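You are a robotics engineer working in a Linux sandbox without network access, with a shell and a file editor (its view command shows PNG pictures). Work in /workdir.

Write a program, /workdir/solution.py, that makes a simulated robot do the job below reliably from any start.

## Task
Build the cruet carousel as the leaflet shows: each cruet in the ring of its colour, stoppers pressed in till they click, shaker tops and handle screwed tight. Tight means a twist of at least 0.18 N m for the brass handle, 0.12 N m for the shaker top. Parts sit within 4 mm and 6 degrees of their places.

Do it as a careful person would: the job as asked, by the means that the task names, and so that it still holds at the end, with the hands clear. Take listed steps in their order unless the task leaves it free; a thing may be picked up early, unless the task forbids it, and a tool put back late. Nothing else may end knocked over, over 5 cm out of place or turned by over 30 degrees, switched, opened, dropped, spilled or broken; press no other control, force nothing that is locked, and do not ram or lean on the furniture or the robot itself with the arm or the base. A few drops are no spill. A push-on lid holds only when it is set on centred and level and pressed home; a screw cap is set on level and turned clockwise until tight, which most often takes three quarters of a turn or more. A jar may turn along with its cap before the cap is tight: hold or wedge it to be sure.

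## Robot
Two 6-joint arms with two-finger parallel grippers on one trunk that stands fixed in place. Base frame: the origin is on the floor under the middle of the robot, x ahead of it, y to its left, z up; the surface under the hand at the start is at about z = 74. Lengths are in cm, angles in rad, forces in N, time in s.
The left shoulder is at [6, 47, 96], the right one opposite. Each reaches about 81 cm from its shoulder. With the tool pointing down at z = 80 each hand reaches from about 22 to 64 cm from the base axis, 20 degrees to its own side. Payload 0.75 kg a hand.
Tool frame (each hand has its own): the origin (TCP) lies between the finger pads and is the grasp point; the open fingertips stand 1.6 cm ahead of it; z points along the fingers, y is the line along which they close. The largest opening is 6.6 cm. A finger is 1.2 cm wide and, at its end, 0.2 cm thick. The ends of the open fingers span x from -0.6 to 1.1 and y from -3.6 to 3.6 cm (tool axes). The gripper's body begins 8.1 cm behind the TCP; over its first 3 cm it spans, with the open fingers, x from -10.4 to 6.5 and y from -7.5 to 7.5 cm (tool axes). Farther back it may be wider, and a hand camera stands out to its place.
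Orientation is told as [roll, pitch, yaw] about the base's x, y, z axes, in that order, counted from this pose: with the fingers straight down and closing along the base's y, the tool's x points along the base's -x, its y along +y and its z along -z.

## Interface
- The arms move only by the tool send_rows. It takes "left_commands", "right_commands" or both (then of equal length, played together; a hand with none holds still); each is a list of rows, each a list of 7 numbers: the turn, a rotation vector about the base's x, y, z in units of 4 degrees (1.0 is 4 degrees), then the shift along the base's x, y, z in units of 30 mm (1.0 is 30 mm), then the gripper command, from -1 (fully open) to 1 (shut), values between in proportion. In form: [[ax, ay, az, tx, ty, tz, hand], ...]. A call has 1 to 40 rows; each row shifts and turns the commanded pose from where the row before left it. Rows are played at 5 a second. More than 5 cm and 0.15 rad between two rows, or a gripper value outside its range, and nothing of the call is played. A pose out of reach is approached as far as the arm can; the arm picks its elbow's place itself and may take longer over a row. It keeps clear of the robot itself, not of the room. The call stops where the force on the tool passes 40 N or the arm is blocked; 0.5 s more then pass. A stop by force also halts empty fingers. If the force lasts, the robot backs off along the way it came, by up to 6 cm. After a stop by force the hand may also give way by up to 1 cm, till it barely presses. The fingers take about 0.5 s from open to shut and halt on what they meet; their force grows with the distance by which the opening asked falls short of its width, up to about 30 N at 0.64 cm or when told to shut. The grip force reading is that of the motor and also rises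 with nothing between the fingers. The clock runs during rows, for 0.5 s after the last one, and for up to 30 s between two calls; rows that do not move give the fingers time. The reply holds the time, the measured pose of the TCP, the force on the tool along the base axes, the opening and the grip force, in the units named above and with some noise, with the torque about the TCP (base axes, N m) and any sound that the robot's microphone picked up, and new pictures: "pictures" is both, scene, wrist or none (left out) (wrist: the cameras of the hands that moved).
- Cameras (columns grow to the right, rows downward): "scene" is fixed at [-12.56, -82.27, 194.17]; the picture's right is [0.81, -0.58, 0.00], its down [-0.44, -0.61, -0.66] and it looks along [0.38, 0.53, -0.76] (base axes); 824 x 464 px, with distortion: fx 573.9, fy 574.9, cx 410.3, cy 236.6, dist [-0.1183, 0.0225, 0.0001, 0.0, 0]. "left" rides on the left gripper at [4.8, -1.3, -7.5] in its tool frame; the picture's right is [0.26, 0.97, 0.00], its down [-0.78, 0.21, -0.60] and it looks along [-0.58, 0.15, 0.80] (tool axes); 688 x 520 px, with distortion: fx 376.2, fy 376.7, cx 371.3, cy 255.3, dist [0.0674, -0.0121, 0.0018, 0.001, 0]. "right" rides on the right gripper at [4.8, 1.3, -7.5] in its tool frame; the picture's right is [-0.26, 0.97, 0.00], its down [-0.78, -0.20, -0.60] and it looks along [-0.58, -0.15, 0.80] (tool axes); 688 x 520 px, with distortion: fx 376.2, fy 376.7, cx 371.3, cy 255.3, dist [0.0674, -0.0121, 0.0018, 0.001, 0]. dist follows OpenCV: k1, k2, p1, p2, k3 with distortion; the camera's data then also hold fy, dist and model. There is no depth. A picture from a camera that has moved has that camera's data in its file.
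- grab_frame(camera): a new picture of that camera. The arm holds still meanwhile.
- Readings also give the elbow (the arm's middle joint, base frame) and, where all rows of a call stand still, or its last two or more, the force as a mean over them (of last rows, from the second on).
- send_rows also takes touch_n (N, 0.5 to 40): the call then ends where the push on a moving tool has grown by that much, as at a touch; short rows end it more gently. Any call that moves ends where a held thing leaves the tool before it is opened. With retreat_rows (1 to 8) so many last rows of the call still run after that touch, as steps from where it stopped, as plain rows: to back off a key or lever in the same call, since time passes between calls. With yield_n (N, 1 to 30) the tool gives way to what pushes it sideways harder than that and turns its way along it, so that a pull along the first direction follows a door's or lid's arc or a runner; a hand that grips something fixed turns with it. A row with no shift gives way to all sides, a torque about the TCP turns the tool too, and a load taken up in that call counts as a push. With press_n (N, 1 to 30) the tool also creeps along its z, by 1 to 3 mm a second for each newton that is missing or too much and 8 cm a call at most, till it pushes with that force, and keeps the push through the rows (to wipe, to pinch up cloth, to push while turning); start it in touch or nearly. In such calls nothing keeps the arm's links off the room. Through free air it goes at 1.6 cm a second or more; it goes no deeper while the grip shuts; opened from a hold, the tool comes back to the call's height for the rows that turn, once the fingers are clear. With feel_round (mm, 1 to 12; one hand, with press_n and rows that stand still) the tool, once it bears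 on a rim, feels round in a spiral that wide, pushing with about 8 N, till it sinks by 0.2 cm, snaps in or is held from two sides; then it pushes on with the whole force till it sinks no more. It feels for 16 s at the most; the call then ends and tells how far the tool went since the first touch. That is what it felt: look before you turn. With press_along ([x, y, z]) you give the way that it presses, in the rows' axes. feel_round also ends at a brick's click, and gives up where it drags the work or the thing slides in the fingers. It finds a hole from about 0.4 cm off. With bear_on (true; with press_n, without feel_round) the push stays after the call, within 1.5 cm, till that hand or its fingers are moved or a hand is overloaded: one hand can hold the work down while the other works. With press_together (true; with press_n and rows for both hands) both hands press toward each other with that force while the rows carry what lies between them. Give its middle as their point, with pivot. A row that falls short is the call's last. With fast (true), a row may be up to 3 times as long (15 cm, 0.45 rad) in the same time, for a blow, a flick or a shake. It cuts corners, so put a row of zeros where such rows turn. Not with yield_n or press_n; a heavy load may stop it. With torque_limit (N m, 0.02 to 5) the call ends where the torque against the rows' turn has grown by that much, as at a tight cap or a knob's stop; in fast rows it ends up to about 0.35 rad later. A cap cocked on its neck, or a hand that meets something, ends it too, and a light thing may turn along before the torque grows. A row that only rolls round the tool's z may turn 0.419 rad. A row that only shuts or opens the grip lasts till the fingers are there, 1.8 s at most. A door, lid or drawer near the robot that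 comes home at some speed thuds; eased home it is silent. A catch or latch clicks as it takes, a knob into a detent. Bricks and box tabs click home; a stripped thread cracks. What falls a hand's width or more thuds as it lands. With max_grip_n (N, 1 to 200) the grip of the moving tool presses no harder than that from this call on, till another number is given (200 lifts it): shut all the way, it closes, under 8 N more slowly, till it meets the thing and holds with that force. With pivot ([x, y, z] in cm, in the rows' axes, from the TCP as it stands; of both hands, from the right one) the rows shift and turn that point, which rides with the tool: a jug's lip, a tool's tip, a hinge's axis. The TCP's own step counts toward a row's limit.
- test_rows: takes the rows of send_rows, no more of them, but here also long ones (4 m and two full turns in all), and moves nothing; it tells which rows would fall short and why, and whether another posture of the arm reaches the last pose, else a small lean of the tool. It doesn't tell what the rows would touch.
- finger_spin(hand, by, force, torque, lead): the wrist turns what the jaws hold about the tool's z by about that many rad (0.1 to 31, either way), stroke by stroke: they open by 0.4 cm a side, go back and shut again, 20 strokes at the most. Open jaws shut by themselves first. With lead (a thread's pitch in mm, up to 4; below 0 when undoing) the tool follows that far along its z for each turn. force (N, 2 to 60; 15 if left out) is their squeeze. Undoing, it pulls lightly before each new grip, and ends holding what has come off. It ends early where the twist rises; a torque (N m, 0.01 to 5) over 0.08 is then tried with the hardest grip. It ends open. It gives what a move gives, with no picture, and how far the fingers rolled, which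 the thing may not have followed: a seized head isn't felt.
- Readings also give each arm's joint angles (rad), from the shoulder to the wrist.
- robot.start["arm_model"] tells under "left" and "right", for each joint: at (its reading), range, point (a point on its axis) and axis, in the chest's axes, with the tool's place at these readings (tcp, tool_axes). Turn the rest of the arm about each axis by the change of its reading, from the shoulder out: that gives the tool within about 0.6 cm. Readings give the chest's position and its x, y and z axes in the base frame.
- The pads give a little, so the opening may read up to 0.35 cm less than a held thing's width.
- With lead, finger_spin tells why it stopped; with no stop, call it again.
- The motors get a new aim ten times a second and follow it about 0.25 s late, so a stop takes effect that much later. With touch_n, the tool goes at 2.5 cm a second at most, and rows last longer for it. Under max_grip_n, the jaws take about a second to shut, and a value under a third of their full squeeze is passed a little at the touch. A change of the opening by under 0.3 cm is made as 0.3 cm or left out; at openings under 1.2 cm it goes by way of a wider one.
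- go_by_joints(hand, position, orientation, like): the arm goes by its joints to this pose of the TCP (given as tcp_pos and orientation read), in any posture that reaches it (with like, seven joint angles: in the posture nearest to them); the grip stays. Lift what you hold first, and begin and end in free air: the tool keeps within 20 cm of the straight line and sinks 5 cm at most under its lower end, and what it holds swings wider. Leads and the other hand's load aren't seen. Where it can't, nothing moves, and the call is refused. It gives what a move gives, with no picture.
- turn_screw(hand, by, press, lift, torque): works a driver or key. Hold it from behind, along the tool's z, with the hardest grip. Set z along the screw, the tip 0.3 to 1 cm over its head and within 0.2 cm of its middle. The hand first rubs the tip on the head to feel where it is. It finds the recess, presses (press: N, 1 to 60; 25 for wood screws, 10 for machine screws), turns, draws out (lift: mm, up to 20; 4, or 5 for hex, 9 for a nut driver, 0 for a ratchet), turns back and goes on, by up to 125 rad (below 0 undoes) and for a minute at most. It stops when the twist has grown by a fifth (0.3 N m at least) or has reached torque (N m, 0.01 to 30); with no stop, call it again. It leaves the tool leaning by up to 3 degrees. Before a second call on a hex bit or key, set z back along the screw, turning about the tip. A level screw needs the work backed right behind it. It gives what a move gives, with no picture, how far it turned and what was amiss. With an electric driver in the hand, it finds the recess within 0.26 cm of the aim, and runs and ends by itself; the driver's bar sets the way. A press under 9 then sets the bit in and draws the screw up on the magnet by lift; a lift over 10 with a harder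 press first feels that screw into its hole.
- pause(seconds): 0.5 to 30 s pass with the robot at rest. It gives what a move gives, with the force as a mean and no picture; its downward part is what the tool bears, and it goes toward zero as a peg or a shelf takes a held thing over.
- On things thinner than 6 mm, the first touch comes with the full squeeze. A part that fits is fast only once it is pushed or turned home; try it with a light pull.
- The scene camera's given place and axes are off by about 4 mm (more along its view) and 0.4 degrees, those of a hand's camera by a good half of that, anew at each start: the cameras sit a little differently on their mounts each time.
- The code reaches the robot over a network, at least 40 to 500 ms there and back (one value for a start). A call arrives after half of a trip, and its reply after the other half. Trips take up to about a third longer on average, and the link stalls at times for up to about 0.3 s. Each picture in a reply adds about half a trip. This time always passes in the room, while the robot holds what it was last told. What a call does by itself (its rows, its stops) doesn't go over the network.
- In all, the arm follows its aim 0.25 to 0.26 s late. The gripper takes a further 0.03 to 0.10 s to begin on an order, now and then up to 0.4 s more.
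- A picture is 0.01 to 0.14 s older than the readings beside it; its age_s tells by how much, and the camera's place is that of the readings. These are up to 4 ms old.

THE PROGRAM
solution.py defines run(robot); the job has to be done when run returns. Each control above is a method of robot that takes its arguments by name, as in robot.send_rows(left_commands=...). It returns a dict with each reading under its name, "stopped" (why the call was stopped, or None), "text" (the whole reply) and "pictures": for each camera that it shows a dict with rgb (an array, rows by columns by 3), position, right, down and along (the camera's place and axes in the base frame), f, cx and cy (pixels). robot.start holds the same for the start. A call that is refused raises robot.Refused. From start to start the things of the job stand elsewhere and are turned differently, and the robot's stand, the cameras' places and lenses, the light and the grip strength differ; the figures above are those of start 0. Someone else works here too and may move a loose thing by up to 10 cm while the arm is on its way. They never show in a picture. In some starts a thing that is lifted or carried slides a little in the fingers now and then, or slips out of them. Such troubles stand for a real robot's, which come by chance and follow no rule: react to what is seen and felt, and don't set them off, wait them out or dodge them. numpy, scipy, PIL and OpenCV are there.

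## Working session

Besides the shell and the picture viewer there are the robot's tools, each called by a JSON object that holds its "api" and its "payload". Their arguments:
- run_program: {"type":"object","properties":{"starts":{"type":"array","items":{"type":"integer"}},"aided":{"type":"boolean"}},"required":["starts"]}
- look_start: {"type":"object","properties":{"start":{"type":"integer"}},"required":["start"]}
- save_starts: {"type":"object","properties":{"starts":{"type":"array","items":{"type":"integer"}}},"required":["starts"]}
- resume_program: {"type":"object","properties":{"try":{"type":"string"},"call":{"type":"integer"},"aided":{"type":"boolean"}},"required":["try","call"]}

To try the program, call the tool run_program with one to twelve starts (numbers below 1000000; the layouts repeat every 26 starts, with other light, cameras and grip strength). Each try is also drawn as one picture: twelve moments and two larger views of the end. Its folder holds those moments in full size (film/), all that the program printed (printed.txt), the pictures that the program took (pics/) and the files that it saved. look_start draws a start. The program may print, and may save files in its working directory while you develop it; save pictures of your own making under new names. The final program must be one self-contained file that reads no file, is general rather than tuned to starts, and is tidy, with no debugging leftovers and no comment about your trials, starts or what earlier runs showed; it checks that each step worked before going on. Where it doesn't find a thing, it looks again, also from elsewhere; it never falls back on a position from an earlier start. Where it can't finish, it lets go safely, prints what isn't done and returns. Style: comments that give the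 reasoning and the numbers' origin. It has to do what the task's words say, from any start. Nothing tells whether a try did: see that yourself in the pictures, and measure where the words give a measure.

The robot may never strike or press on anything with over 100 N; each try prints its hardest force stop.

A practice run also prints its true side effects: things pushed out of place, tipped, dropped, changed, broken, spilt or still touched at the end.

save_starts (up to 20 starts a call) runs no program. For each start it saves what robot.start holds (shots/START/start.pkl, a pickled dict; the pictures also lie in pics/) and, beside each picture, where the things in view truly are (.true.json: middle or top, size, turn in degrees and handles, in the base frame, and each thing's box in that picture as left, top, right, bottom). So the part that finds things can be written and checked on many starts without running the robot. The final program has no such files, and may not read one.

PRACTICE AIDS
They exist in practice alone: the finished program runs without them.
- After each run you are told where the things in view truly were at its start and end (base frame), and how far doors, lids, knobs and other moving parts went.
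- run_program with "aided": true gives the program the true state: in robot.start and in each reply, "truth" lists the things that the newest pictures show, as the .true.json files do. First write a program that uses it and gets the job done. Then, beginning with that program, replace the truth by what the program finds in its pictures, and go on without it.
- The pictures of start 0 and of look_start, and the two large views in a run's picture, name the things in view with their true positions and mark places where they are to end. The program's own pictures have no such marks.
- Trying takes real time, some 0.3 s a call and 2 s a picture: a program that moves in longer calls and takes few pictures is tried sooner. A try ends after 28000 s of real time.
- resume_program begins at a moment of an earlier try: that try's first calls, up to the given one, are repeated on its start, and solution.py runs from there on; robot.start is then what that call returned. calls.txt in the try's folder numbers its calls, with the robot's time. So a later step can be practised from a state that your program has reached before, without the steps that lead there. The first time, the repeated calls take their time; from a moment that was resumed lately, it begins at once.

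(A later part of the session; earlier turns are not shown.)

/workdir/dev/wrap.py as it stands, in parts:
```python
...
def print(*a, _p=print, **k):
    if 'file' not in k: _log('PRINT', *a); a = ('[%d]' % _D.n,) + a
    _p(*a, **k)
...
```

View /workdir/runs/038_start104/film.png

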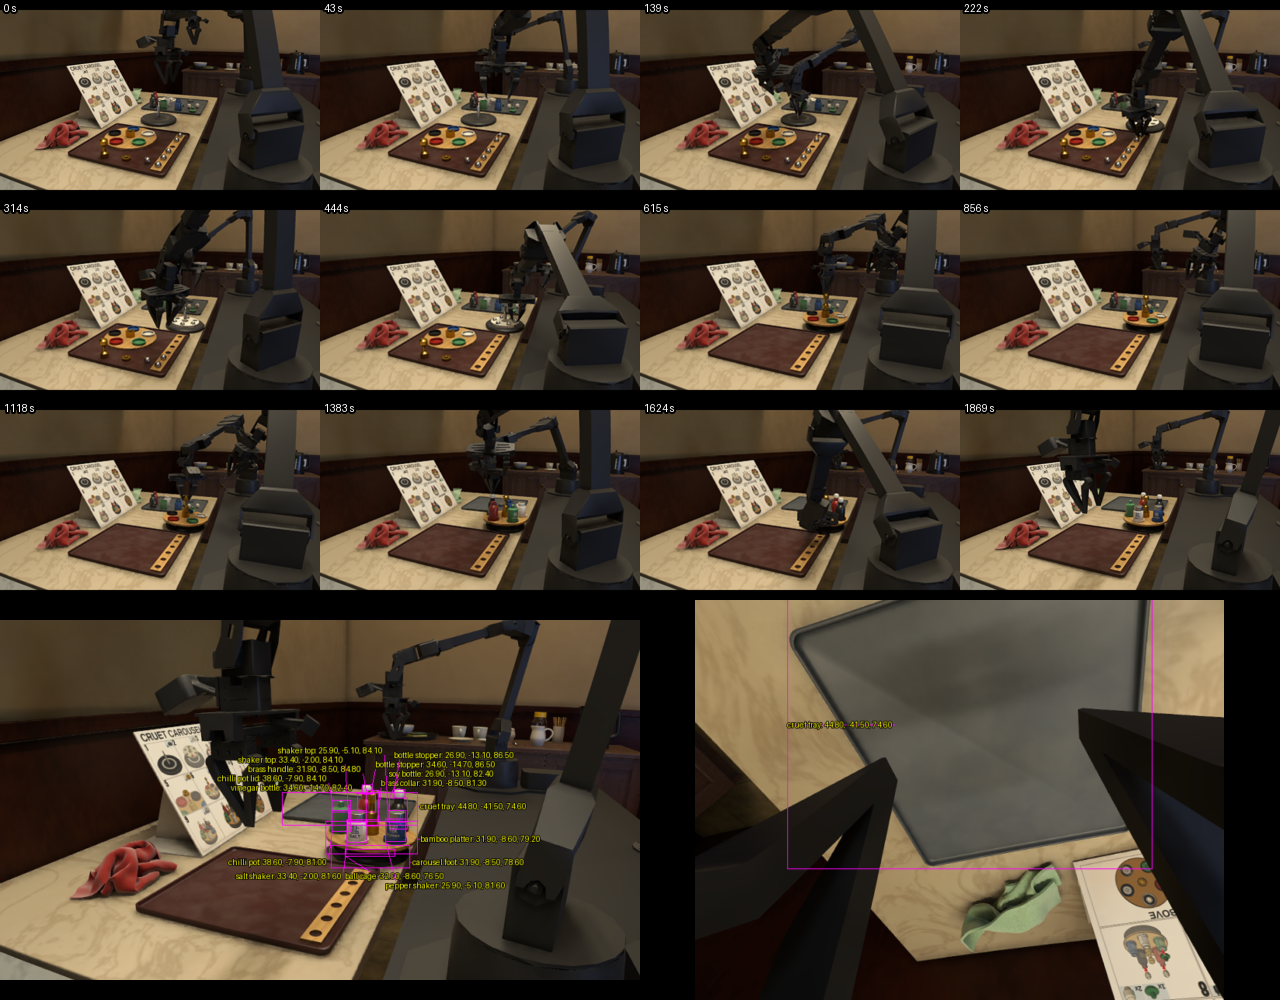

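```bash
cd /workdir; ls runs/038_start104/pics | tail -6; cat > dev/z32.py <<'EOF'
import cv2,glob,os,sys,numpy as np
ims=[]
for d in sorted(glob.glob('/workdir/runs/%s_*'%sys.argv[1])):
    fs=sorted(glob.glob(d+'/pics/*.png'),key=lambda x:int(os.path.basename(x).split('_')[0]))
    for f in (fs[-3],fs[-1]):
        im=cv2.imread(f)[0:400,150:600]; im=cv2.resize(im,(360,320)); cv2.putText(im,d[-3:]+':'+os.path.basename(f)[:-4],(3,14),0,.5,(0,255,255),1); ims.append(im)
for k in range(2):
    p=ims[10*k:10*k+10]+[np.zeros_like(ims[0])]*2
    cv2.imwrite('/workdir/v/%s.png'%'ab'[k],np.vstack([np.hstack(p[i:i+4]) for i in (0,4,8)]))
EOF
python dev/z32.py 038
cat > /tmp/geo.py <<'EOF'
import numpy as np
# start: platter xy,yaw, foot/handle xy, soy, vinegar, chilli, salt, pepper, lid, stoppers, tops
D={104:((31.9,-8.6),132,[(26.9,-13.1),(34.6,-14.7),(38.6,-7.9),(33.4,-2.0),(25.9,-5.1)]),
105:((34.3,-1.7),-174,[(35.0,-8.4),(41.0,-3.1),(37.6,4.2),(29.7,3.4),(28.0,-4.4)]),
106:((31.3,-3.6),156,[(28.4,-9.8),(36.3,-8.1),(37.3,-0.3),(30.0,3.0),(24.5,-2.9)]),
107:((42.2,4.0),-139,[(46.7,-1.2),(48.6,6.7),(41.6,10.8),(35.5,5.5),(38.8,-1.8)]),
108:((40.2,-3.4),-168,[(41.7,-10.0),(47.0,-4.0),(43.0,2.8),(35.1,1.2),(34.3,-6.8)]),
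109:((42.5,-1.5),138,[(38.1,-6.5),(46.0,-7.3),(49.3,-0.1),(43.4,5.3),(36.4,1.3)]),
110:((36.2,-9.5),154,[(33.3,-15.5),(41.1,-14.1),(42.2,-6.2),(35.0,-2.8),(29.5,-8.6)]),
111:((38.5,-1.4),-168,[(39.9,-8.1),(45.3,-2.3),(41.3,4.9),(33.5,3.2),(32.5,-4.8)]),
112:((37.1,0.4),-75,[(43.6,2.1),(37.4,7.3),(30.6,2.9),(32.8,-5.0),(40.8,-5.3)]),
113:((47.7,-4.7),162,[(45.5,-11.3),(53.2,-8.8),(53.3,-0.7),(45.6,1.8),(41.0,-4.7)])}
for s,(c,y,P) in D.items():
    a=np.radians(y+90+72*np.arange(5)); R=np.array(c)+6.8*np.c_[np.cos(a),np.sin(a)]
    print(s,np.round(10*np.linalg.norm(R-P,axis=1),1))
EOF
python /tmp/geo.py; cat runs/038_start110/printed.txt; grep -v -E "send_rows$|grab_frame$" runs/038_start110/calls.txt
```

```text
972_right.json
972_right.png
973_left.json
973_left.png
985_right.json
985_right.png
104 [0.7 1.3 0.6 1.  1.5]
105 [0.6 0.5 1.  0.7 1.1]
106 [1.3 0.7 1.5 1.2 0.4]
107 [0.8 1.5 0.3 0.8 1.1]
108 [1.  1.2 0.4 0.7 0.1]
109 [1.6 1.3 1.5 1.9 1.2]
110 [1.4 1.2 1.1 0.2 0.6]
111 [0.5 1.9 0.9 0.7 1.1]
112 [0.9 1.2 1.6 1.2 0. ]
113 [1.7 1.  1.  0.3 1. ]
Looking again, since the chilli does not lie in the hand as it should.
The carousel is built.
783 1500.9 s go_by_joints
811 1559.9 s go_by_joints
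873 1703.2 s go_by_joints
904 1766.9 s go_by_joints
931 1826.5 s go_by_joints
952 1874.1 s go_by_joints
```

View /workdir/v/a.png

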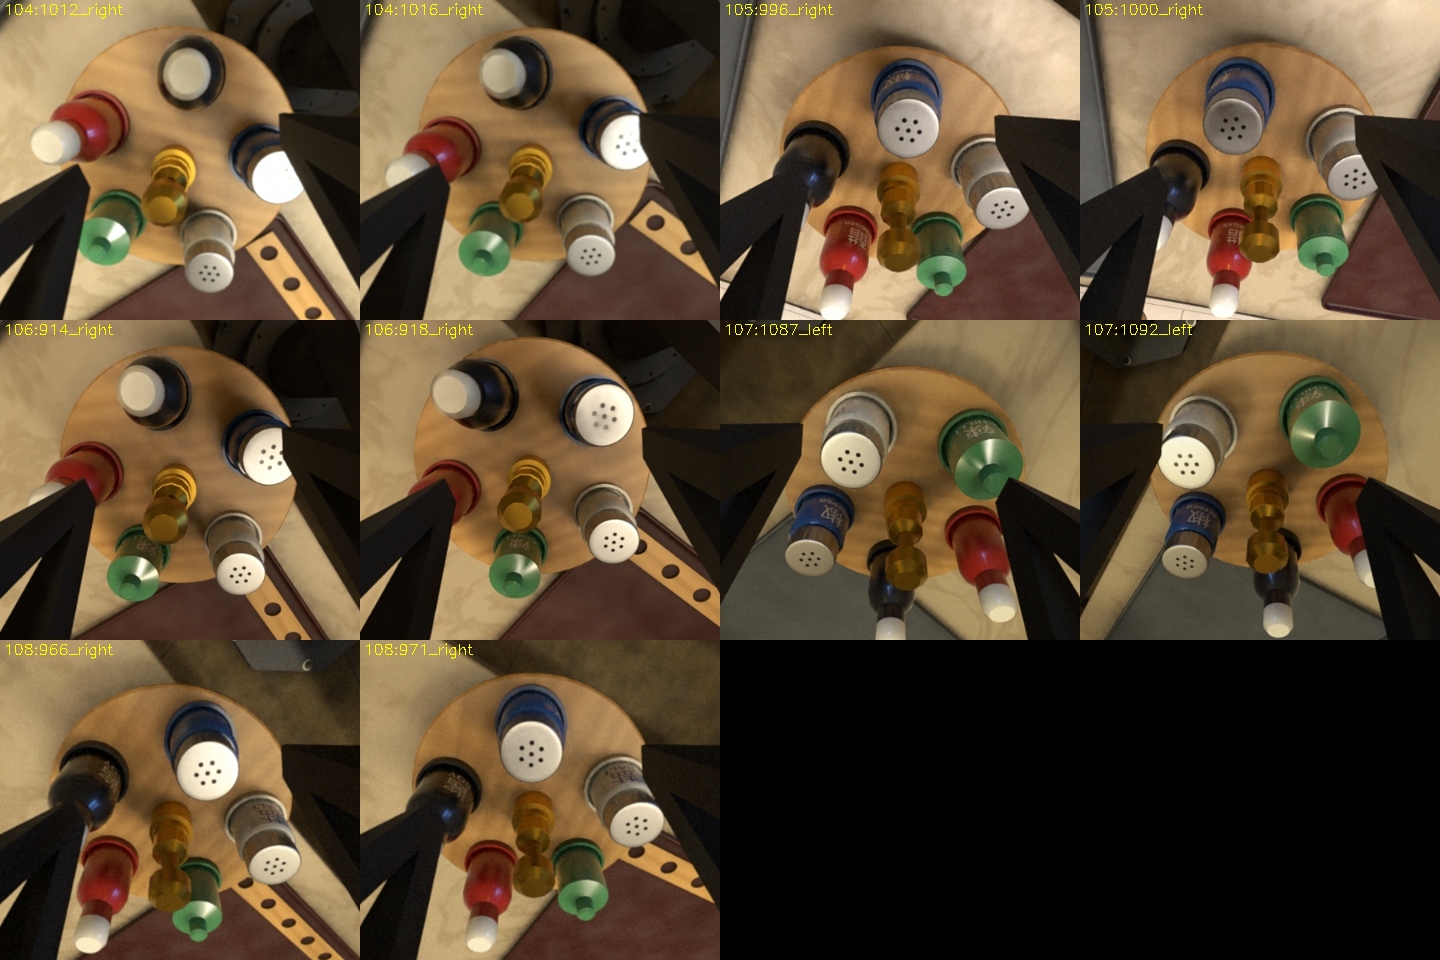

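View /workdir/v/b.png

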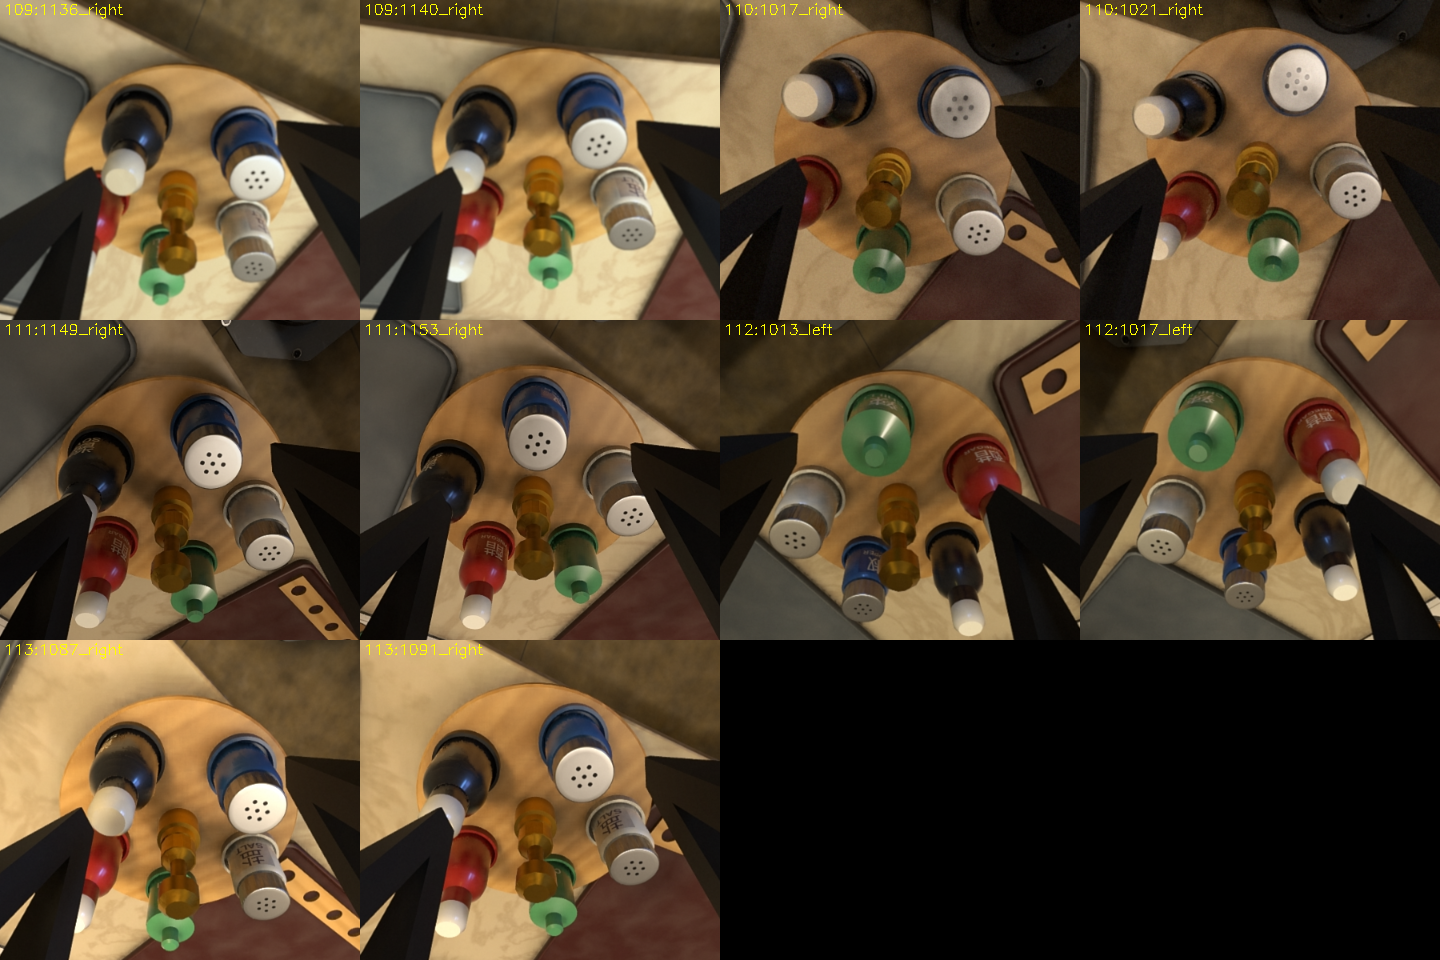

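```bash
cd /workdir; cat > dev/z33.py <<'EOF'
import cv2,glob,os,sys,numpy as np
d='/workdir/runs/'+sys.argv[1].replace('.','_start'); a,b=int(sys.argv[2]),int(sys.argv[3]); step=int(sys.argv[4]) if len(sys.argv)>4 else 1
fs=sorted(glob.glob(d+'/pics/*.png'),key=lambda x:int(os.path.basename(x).split('_')[0]))
calls=[l.split() for l in open(d+'/calls.txt') if 'grab_frame' in l]; fs=fs[-len(calls):]
sel=[(c,f) for c,f in zip(calls,fs) if a<=int(c[0])<=b][::step][:30]
w=240 if len(sel)>12 else 360; n=1440//w; ims=[]
for c,f in sel:
    im=cv2.resize(cv2.imread(f),(w,w*3//4),interpolation=cv2.INTER_AREA); cv2.putText(im,'%s %ss %s'%(c[0],c[1],f.split('_')[-1][0]),(3,14),0,.5,(0,255,255),1); ims.append(im)
ims+=[np.zeros_like(ims[0])]*(-len(ims)%n)
cv2.imwrite('/workdir/v/%s.png'%(sys.argv[5] if len(sys.argv)>5 else 'a'),np.vstack([np.hstack(ims[i:i+n]) for i in range(0,len(ims),n)]))
EOF
python dev/z33.py 038.110 470 700 2 a; python dev/z33.py 038.105 215 340 1 b
```

```text
(no output)
```

View /workdir/v/a.png

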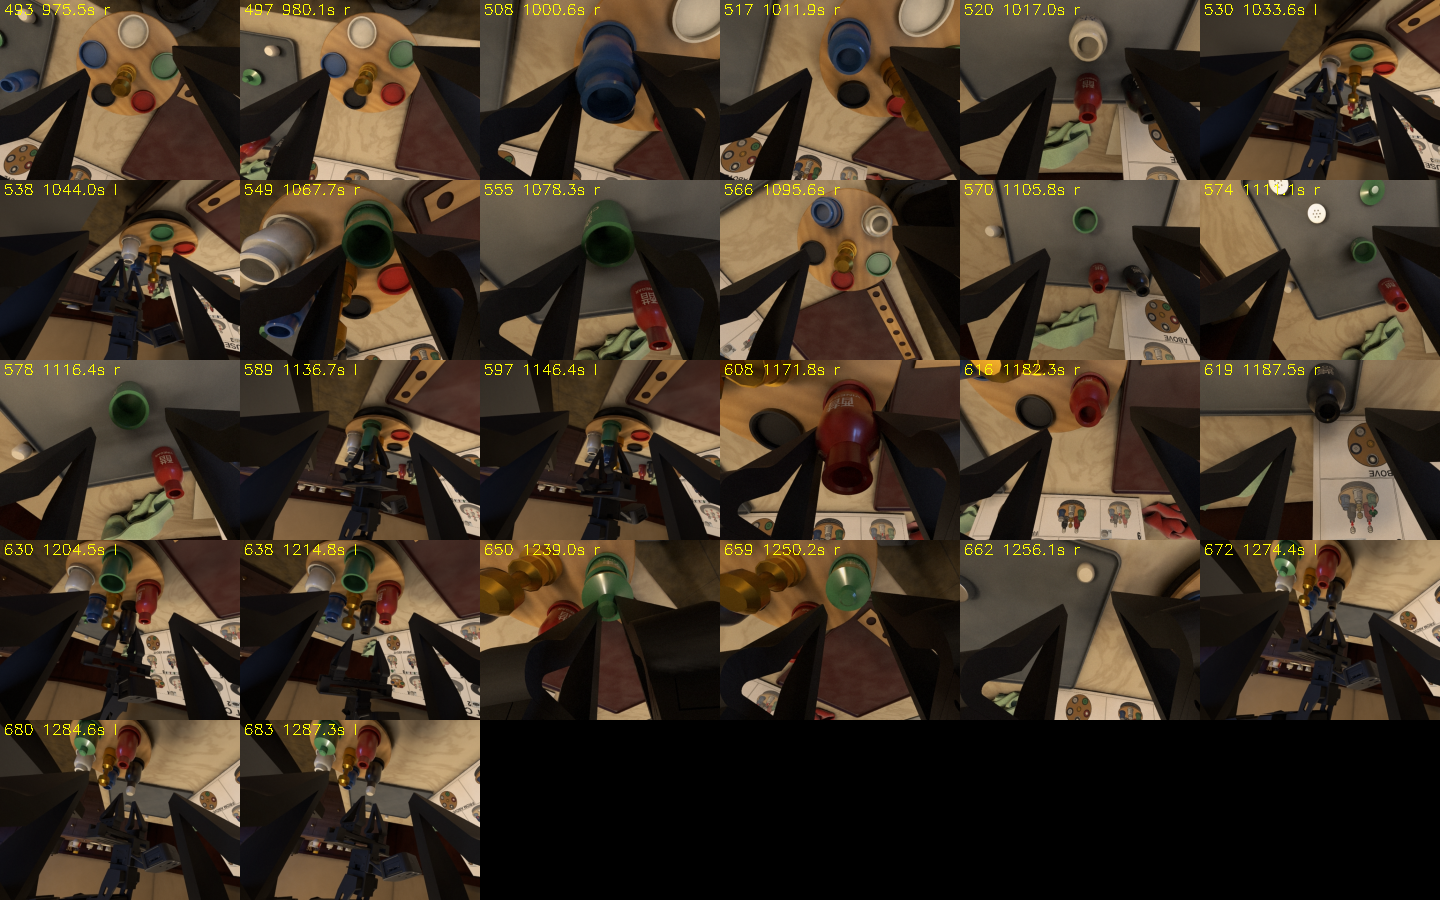

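View /workdir/v/b.png

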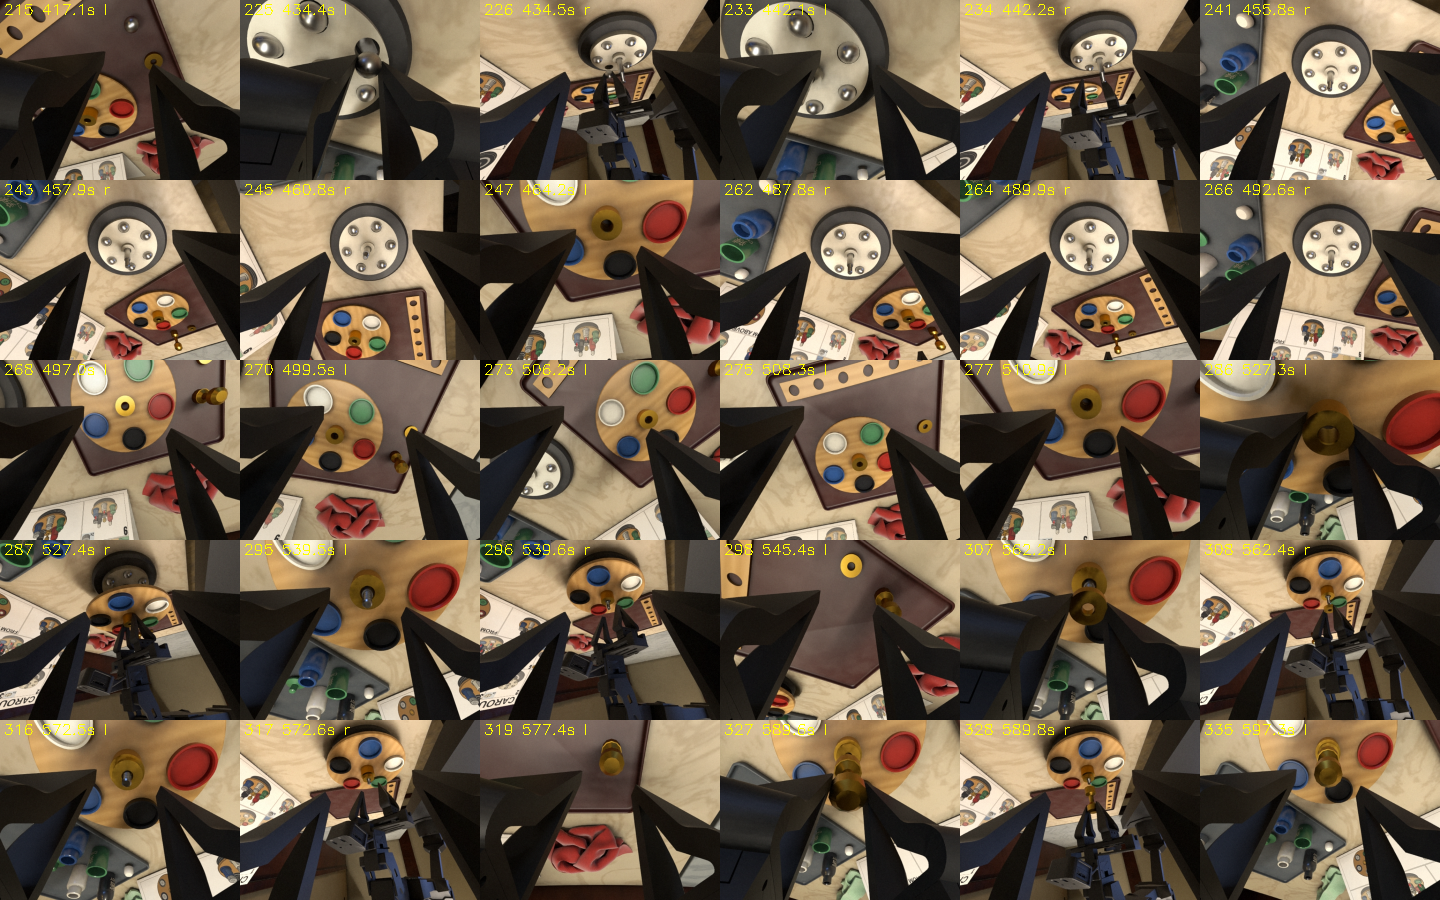

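```bash
cd /workdir; python dev/z33.py 038.107 640 850 2 a; python dev/z33.py 038.109 600 800 2 b; sed -n 546,566p runs/038_start110/calls.txt | tr '\n' ';'
```

```text
546 1059.5 s send_rows;547 1065.9 s send_rows;548 1067.6 s send_rows;549 1067.7 s grab_frame;550 1068.0 s grab_frame;551 1070.3 s send_rows;552 1071.2 s send_rows;553 1072.1 s send_rows;554 1078.1 s send_rows;555 1078.3 s grab_frame;556 1080.1 s send_rows;557 1081.8 s send_rows;558 1082.8 s send_rows;559 1084.1 s send_rows;560 1085.2 s send_rows;561 1086.8 s send_rows;562 1089.9 s send_rows;563 1093.4 s send_rows;564 1093.6 s grab_frame;565 1095.4 s send_rows;566 1095.6 s grab_frame;
```

View /workdir/v/a.png

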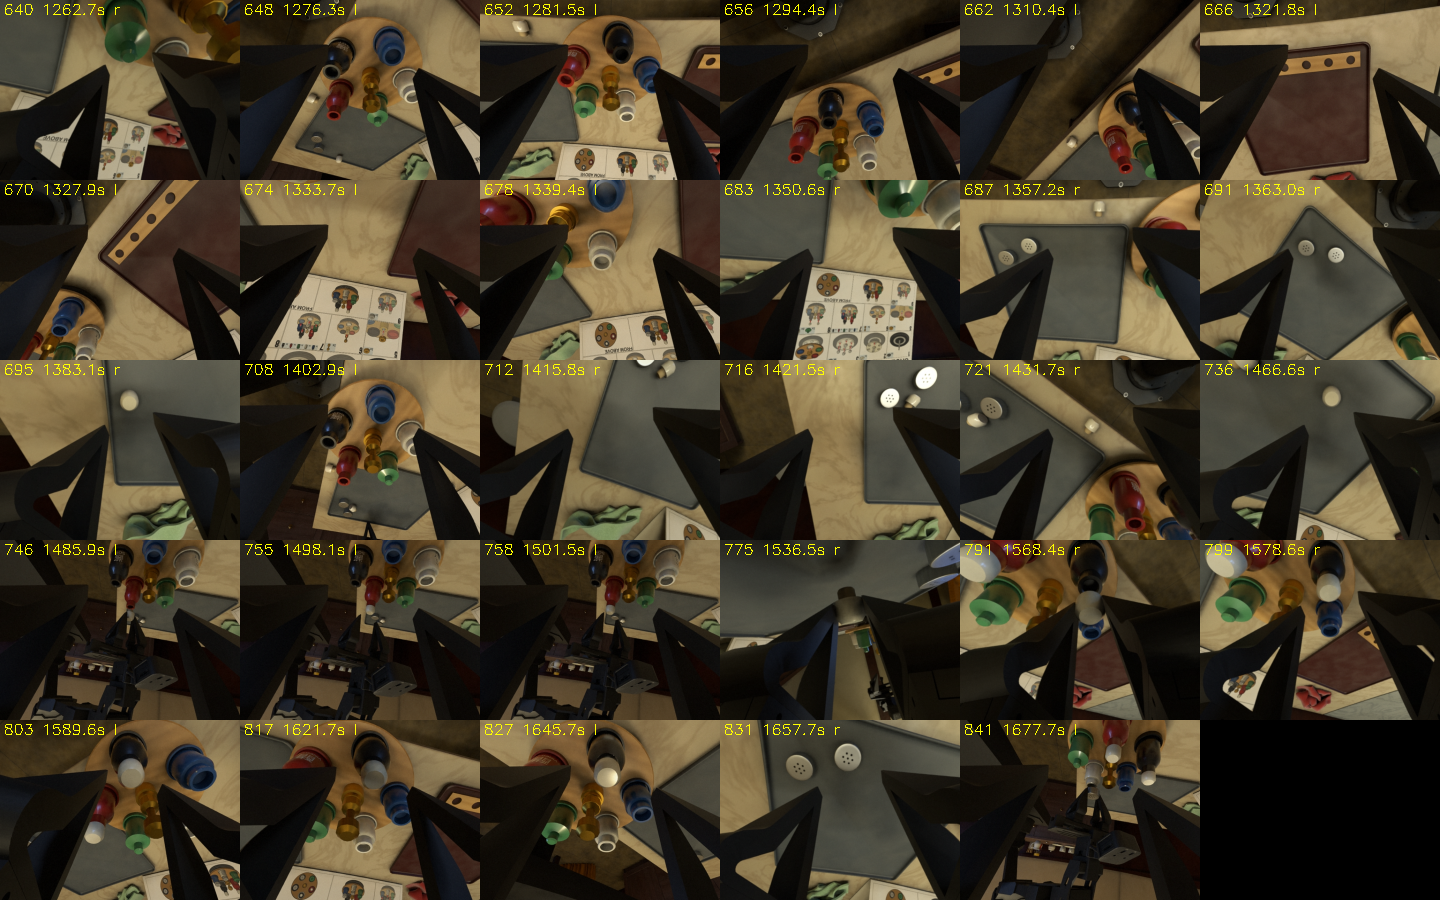

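View /workdir/v/b.png

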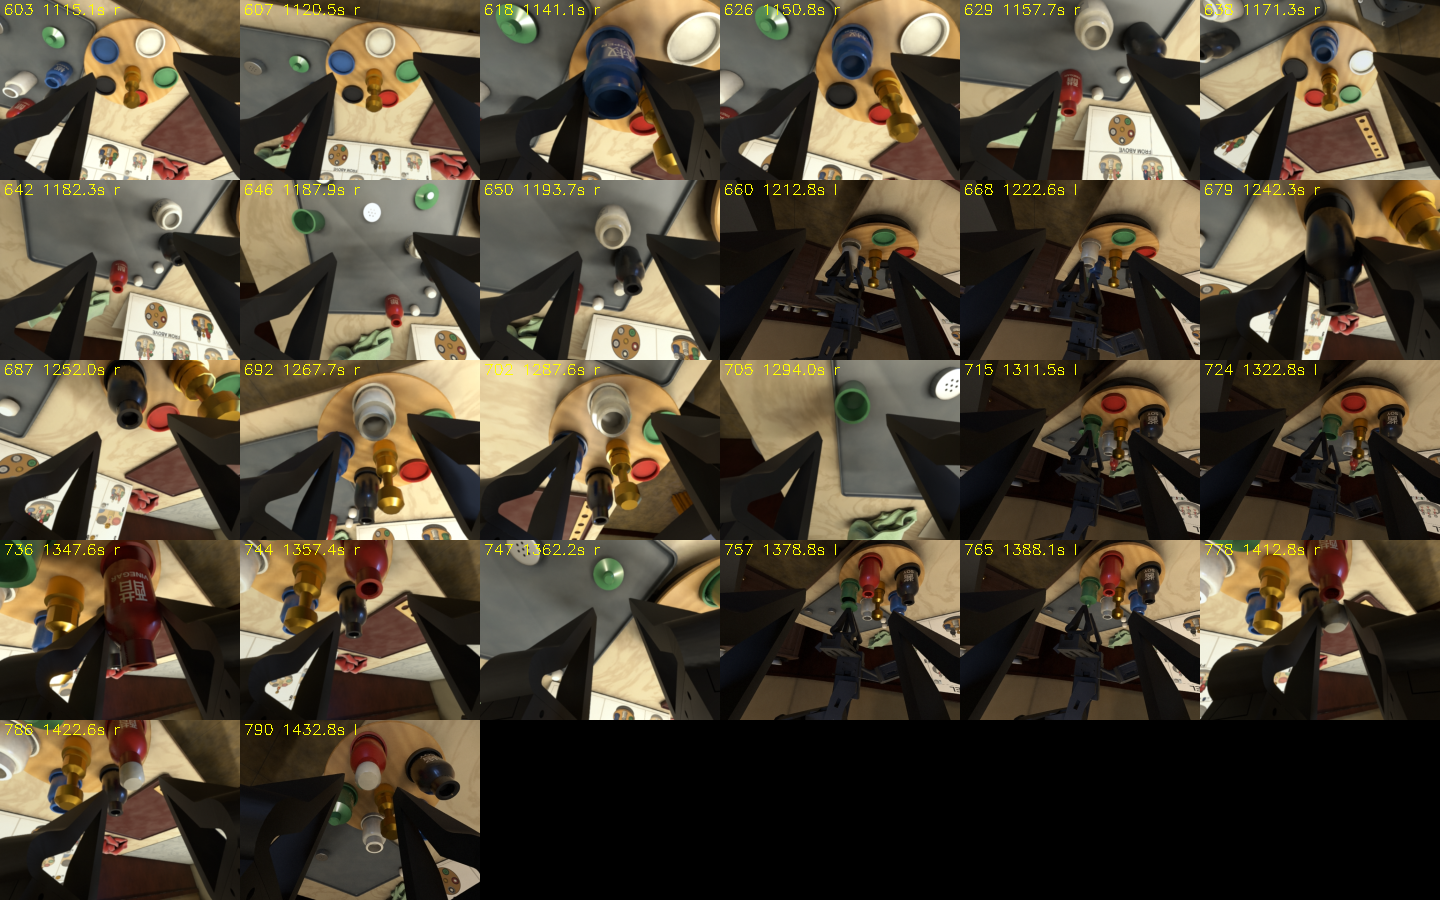

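```bash
cd /workdir; python dev/z33.py 038.107 37 52 1 a; python dev/z33.py 038.107 480 645 1 b;  sed -n 693,706p runs/038_start107/calls.txt | tr '\n' ';'; ls shots/3 shots/3/pics 2>/dev/null | head -20
```

```text
693 1366.3 s grab_frame;694 1382.8 s send_rows;695 1383.1 s grab_frame;696 1386.0 s send_rows;697 1388.1 s send_rows;698 1389.2 s send_rows;699 1390.4 s send_rows;700 1391.8 s send_rows;701 1392.8 s send_rows;702 1394.1 s send_rows;703 1395.1 s send_rows;704 1396.2 s send_rows;705 1399.5 s send_rows;706 1399.7 s grab_frame;shots/3:
pics
start.pkl

shots/3/pics:
000_left.json
000_left.png
000_left.true.json
000_right.json
000_right.png
000_right.true.json
000_scene.json
000_scene.png
000_scene.true.json
```

View /workdir/v/a.png

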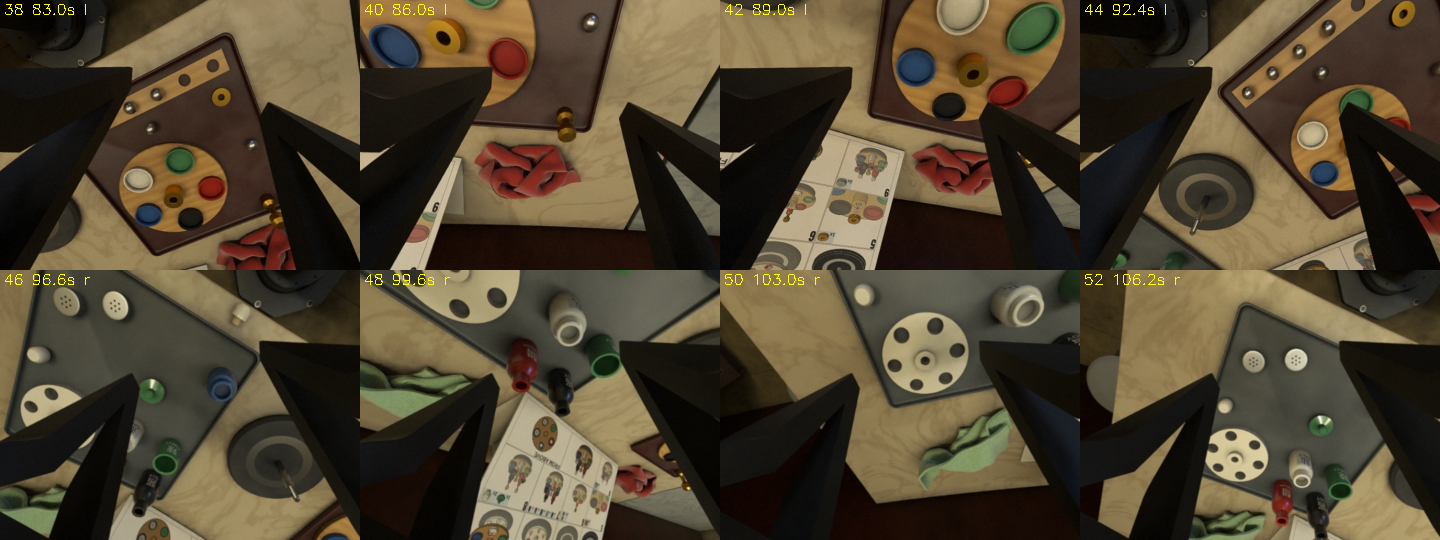

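View /workdir/v/b.png

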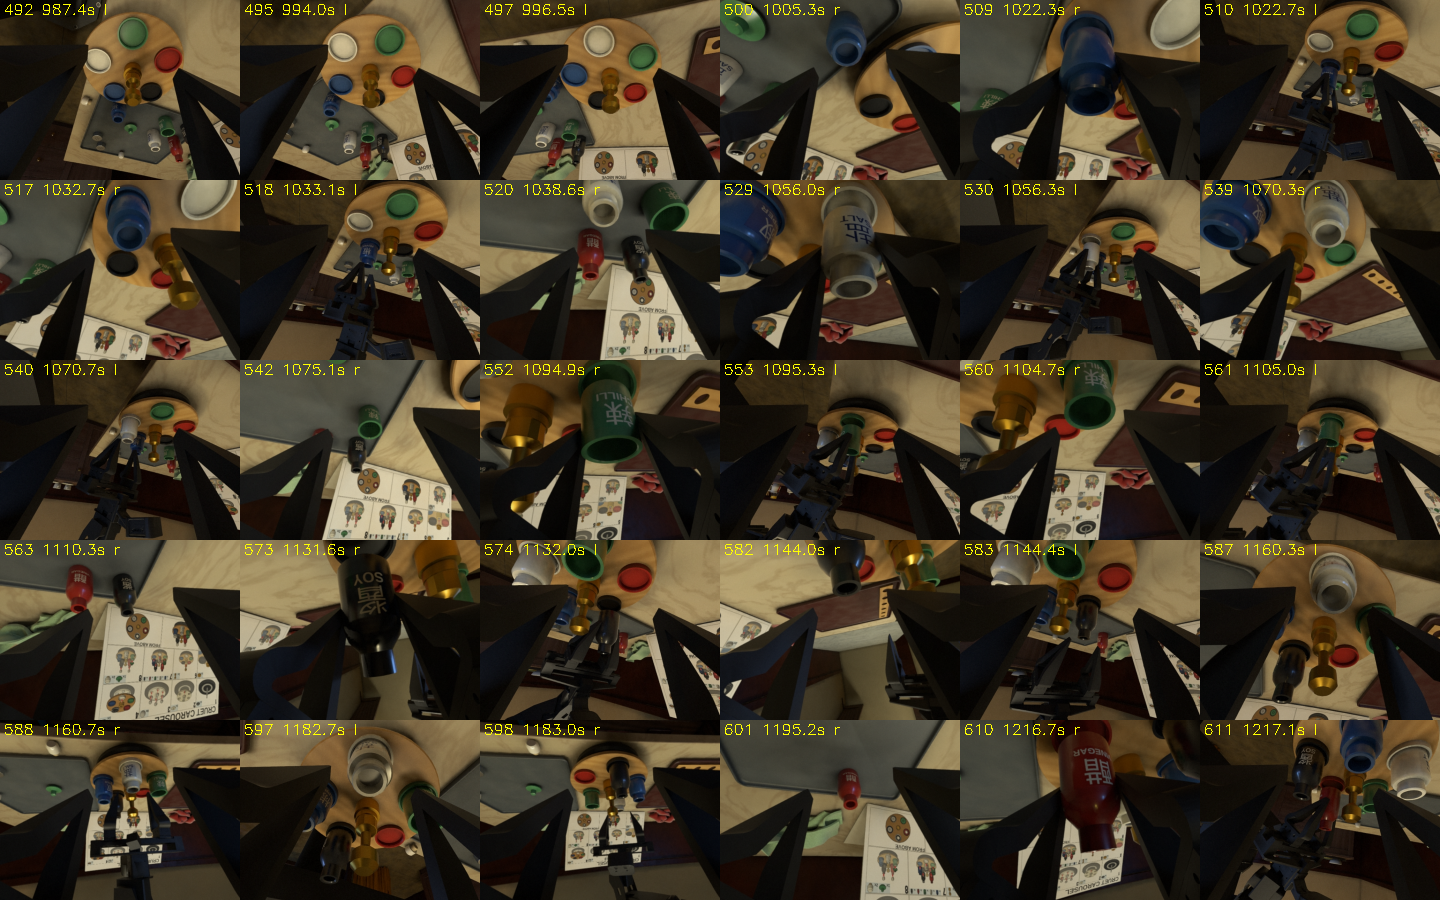

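```bash
cd /workdir; cmp solution.py runs/038_start104/solution.py && cmp solution.py dev/solution_v11.py && echo same
```

```text
same
```

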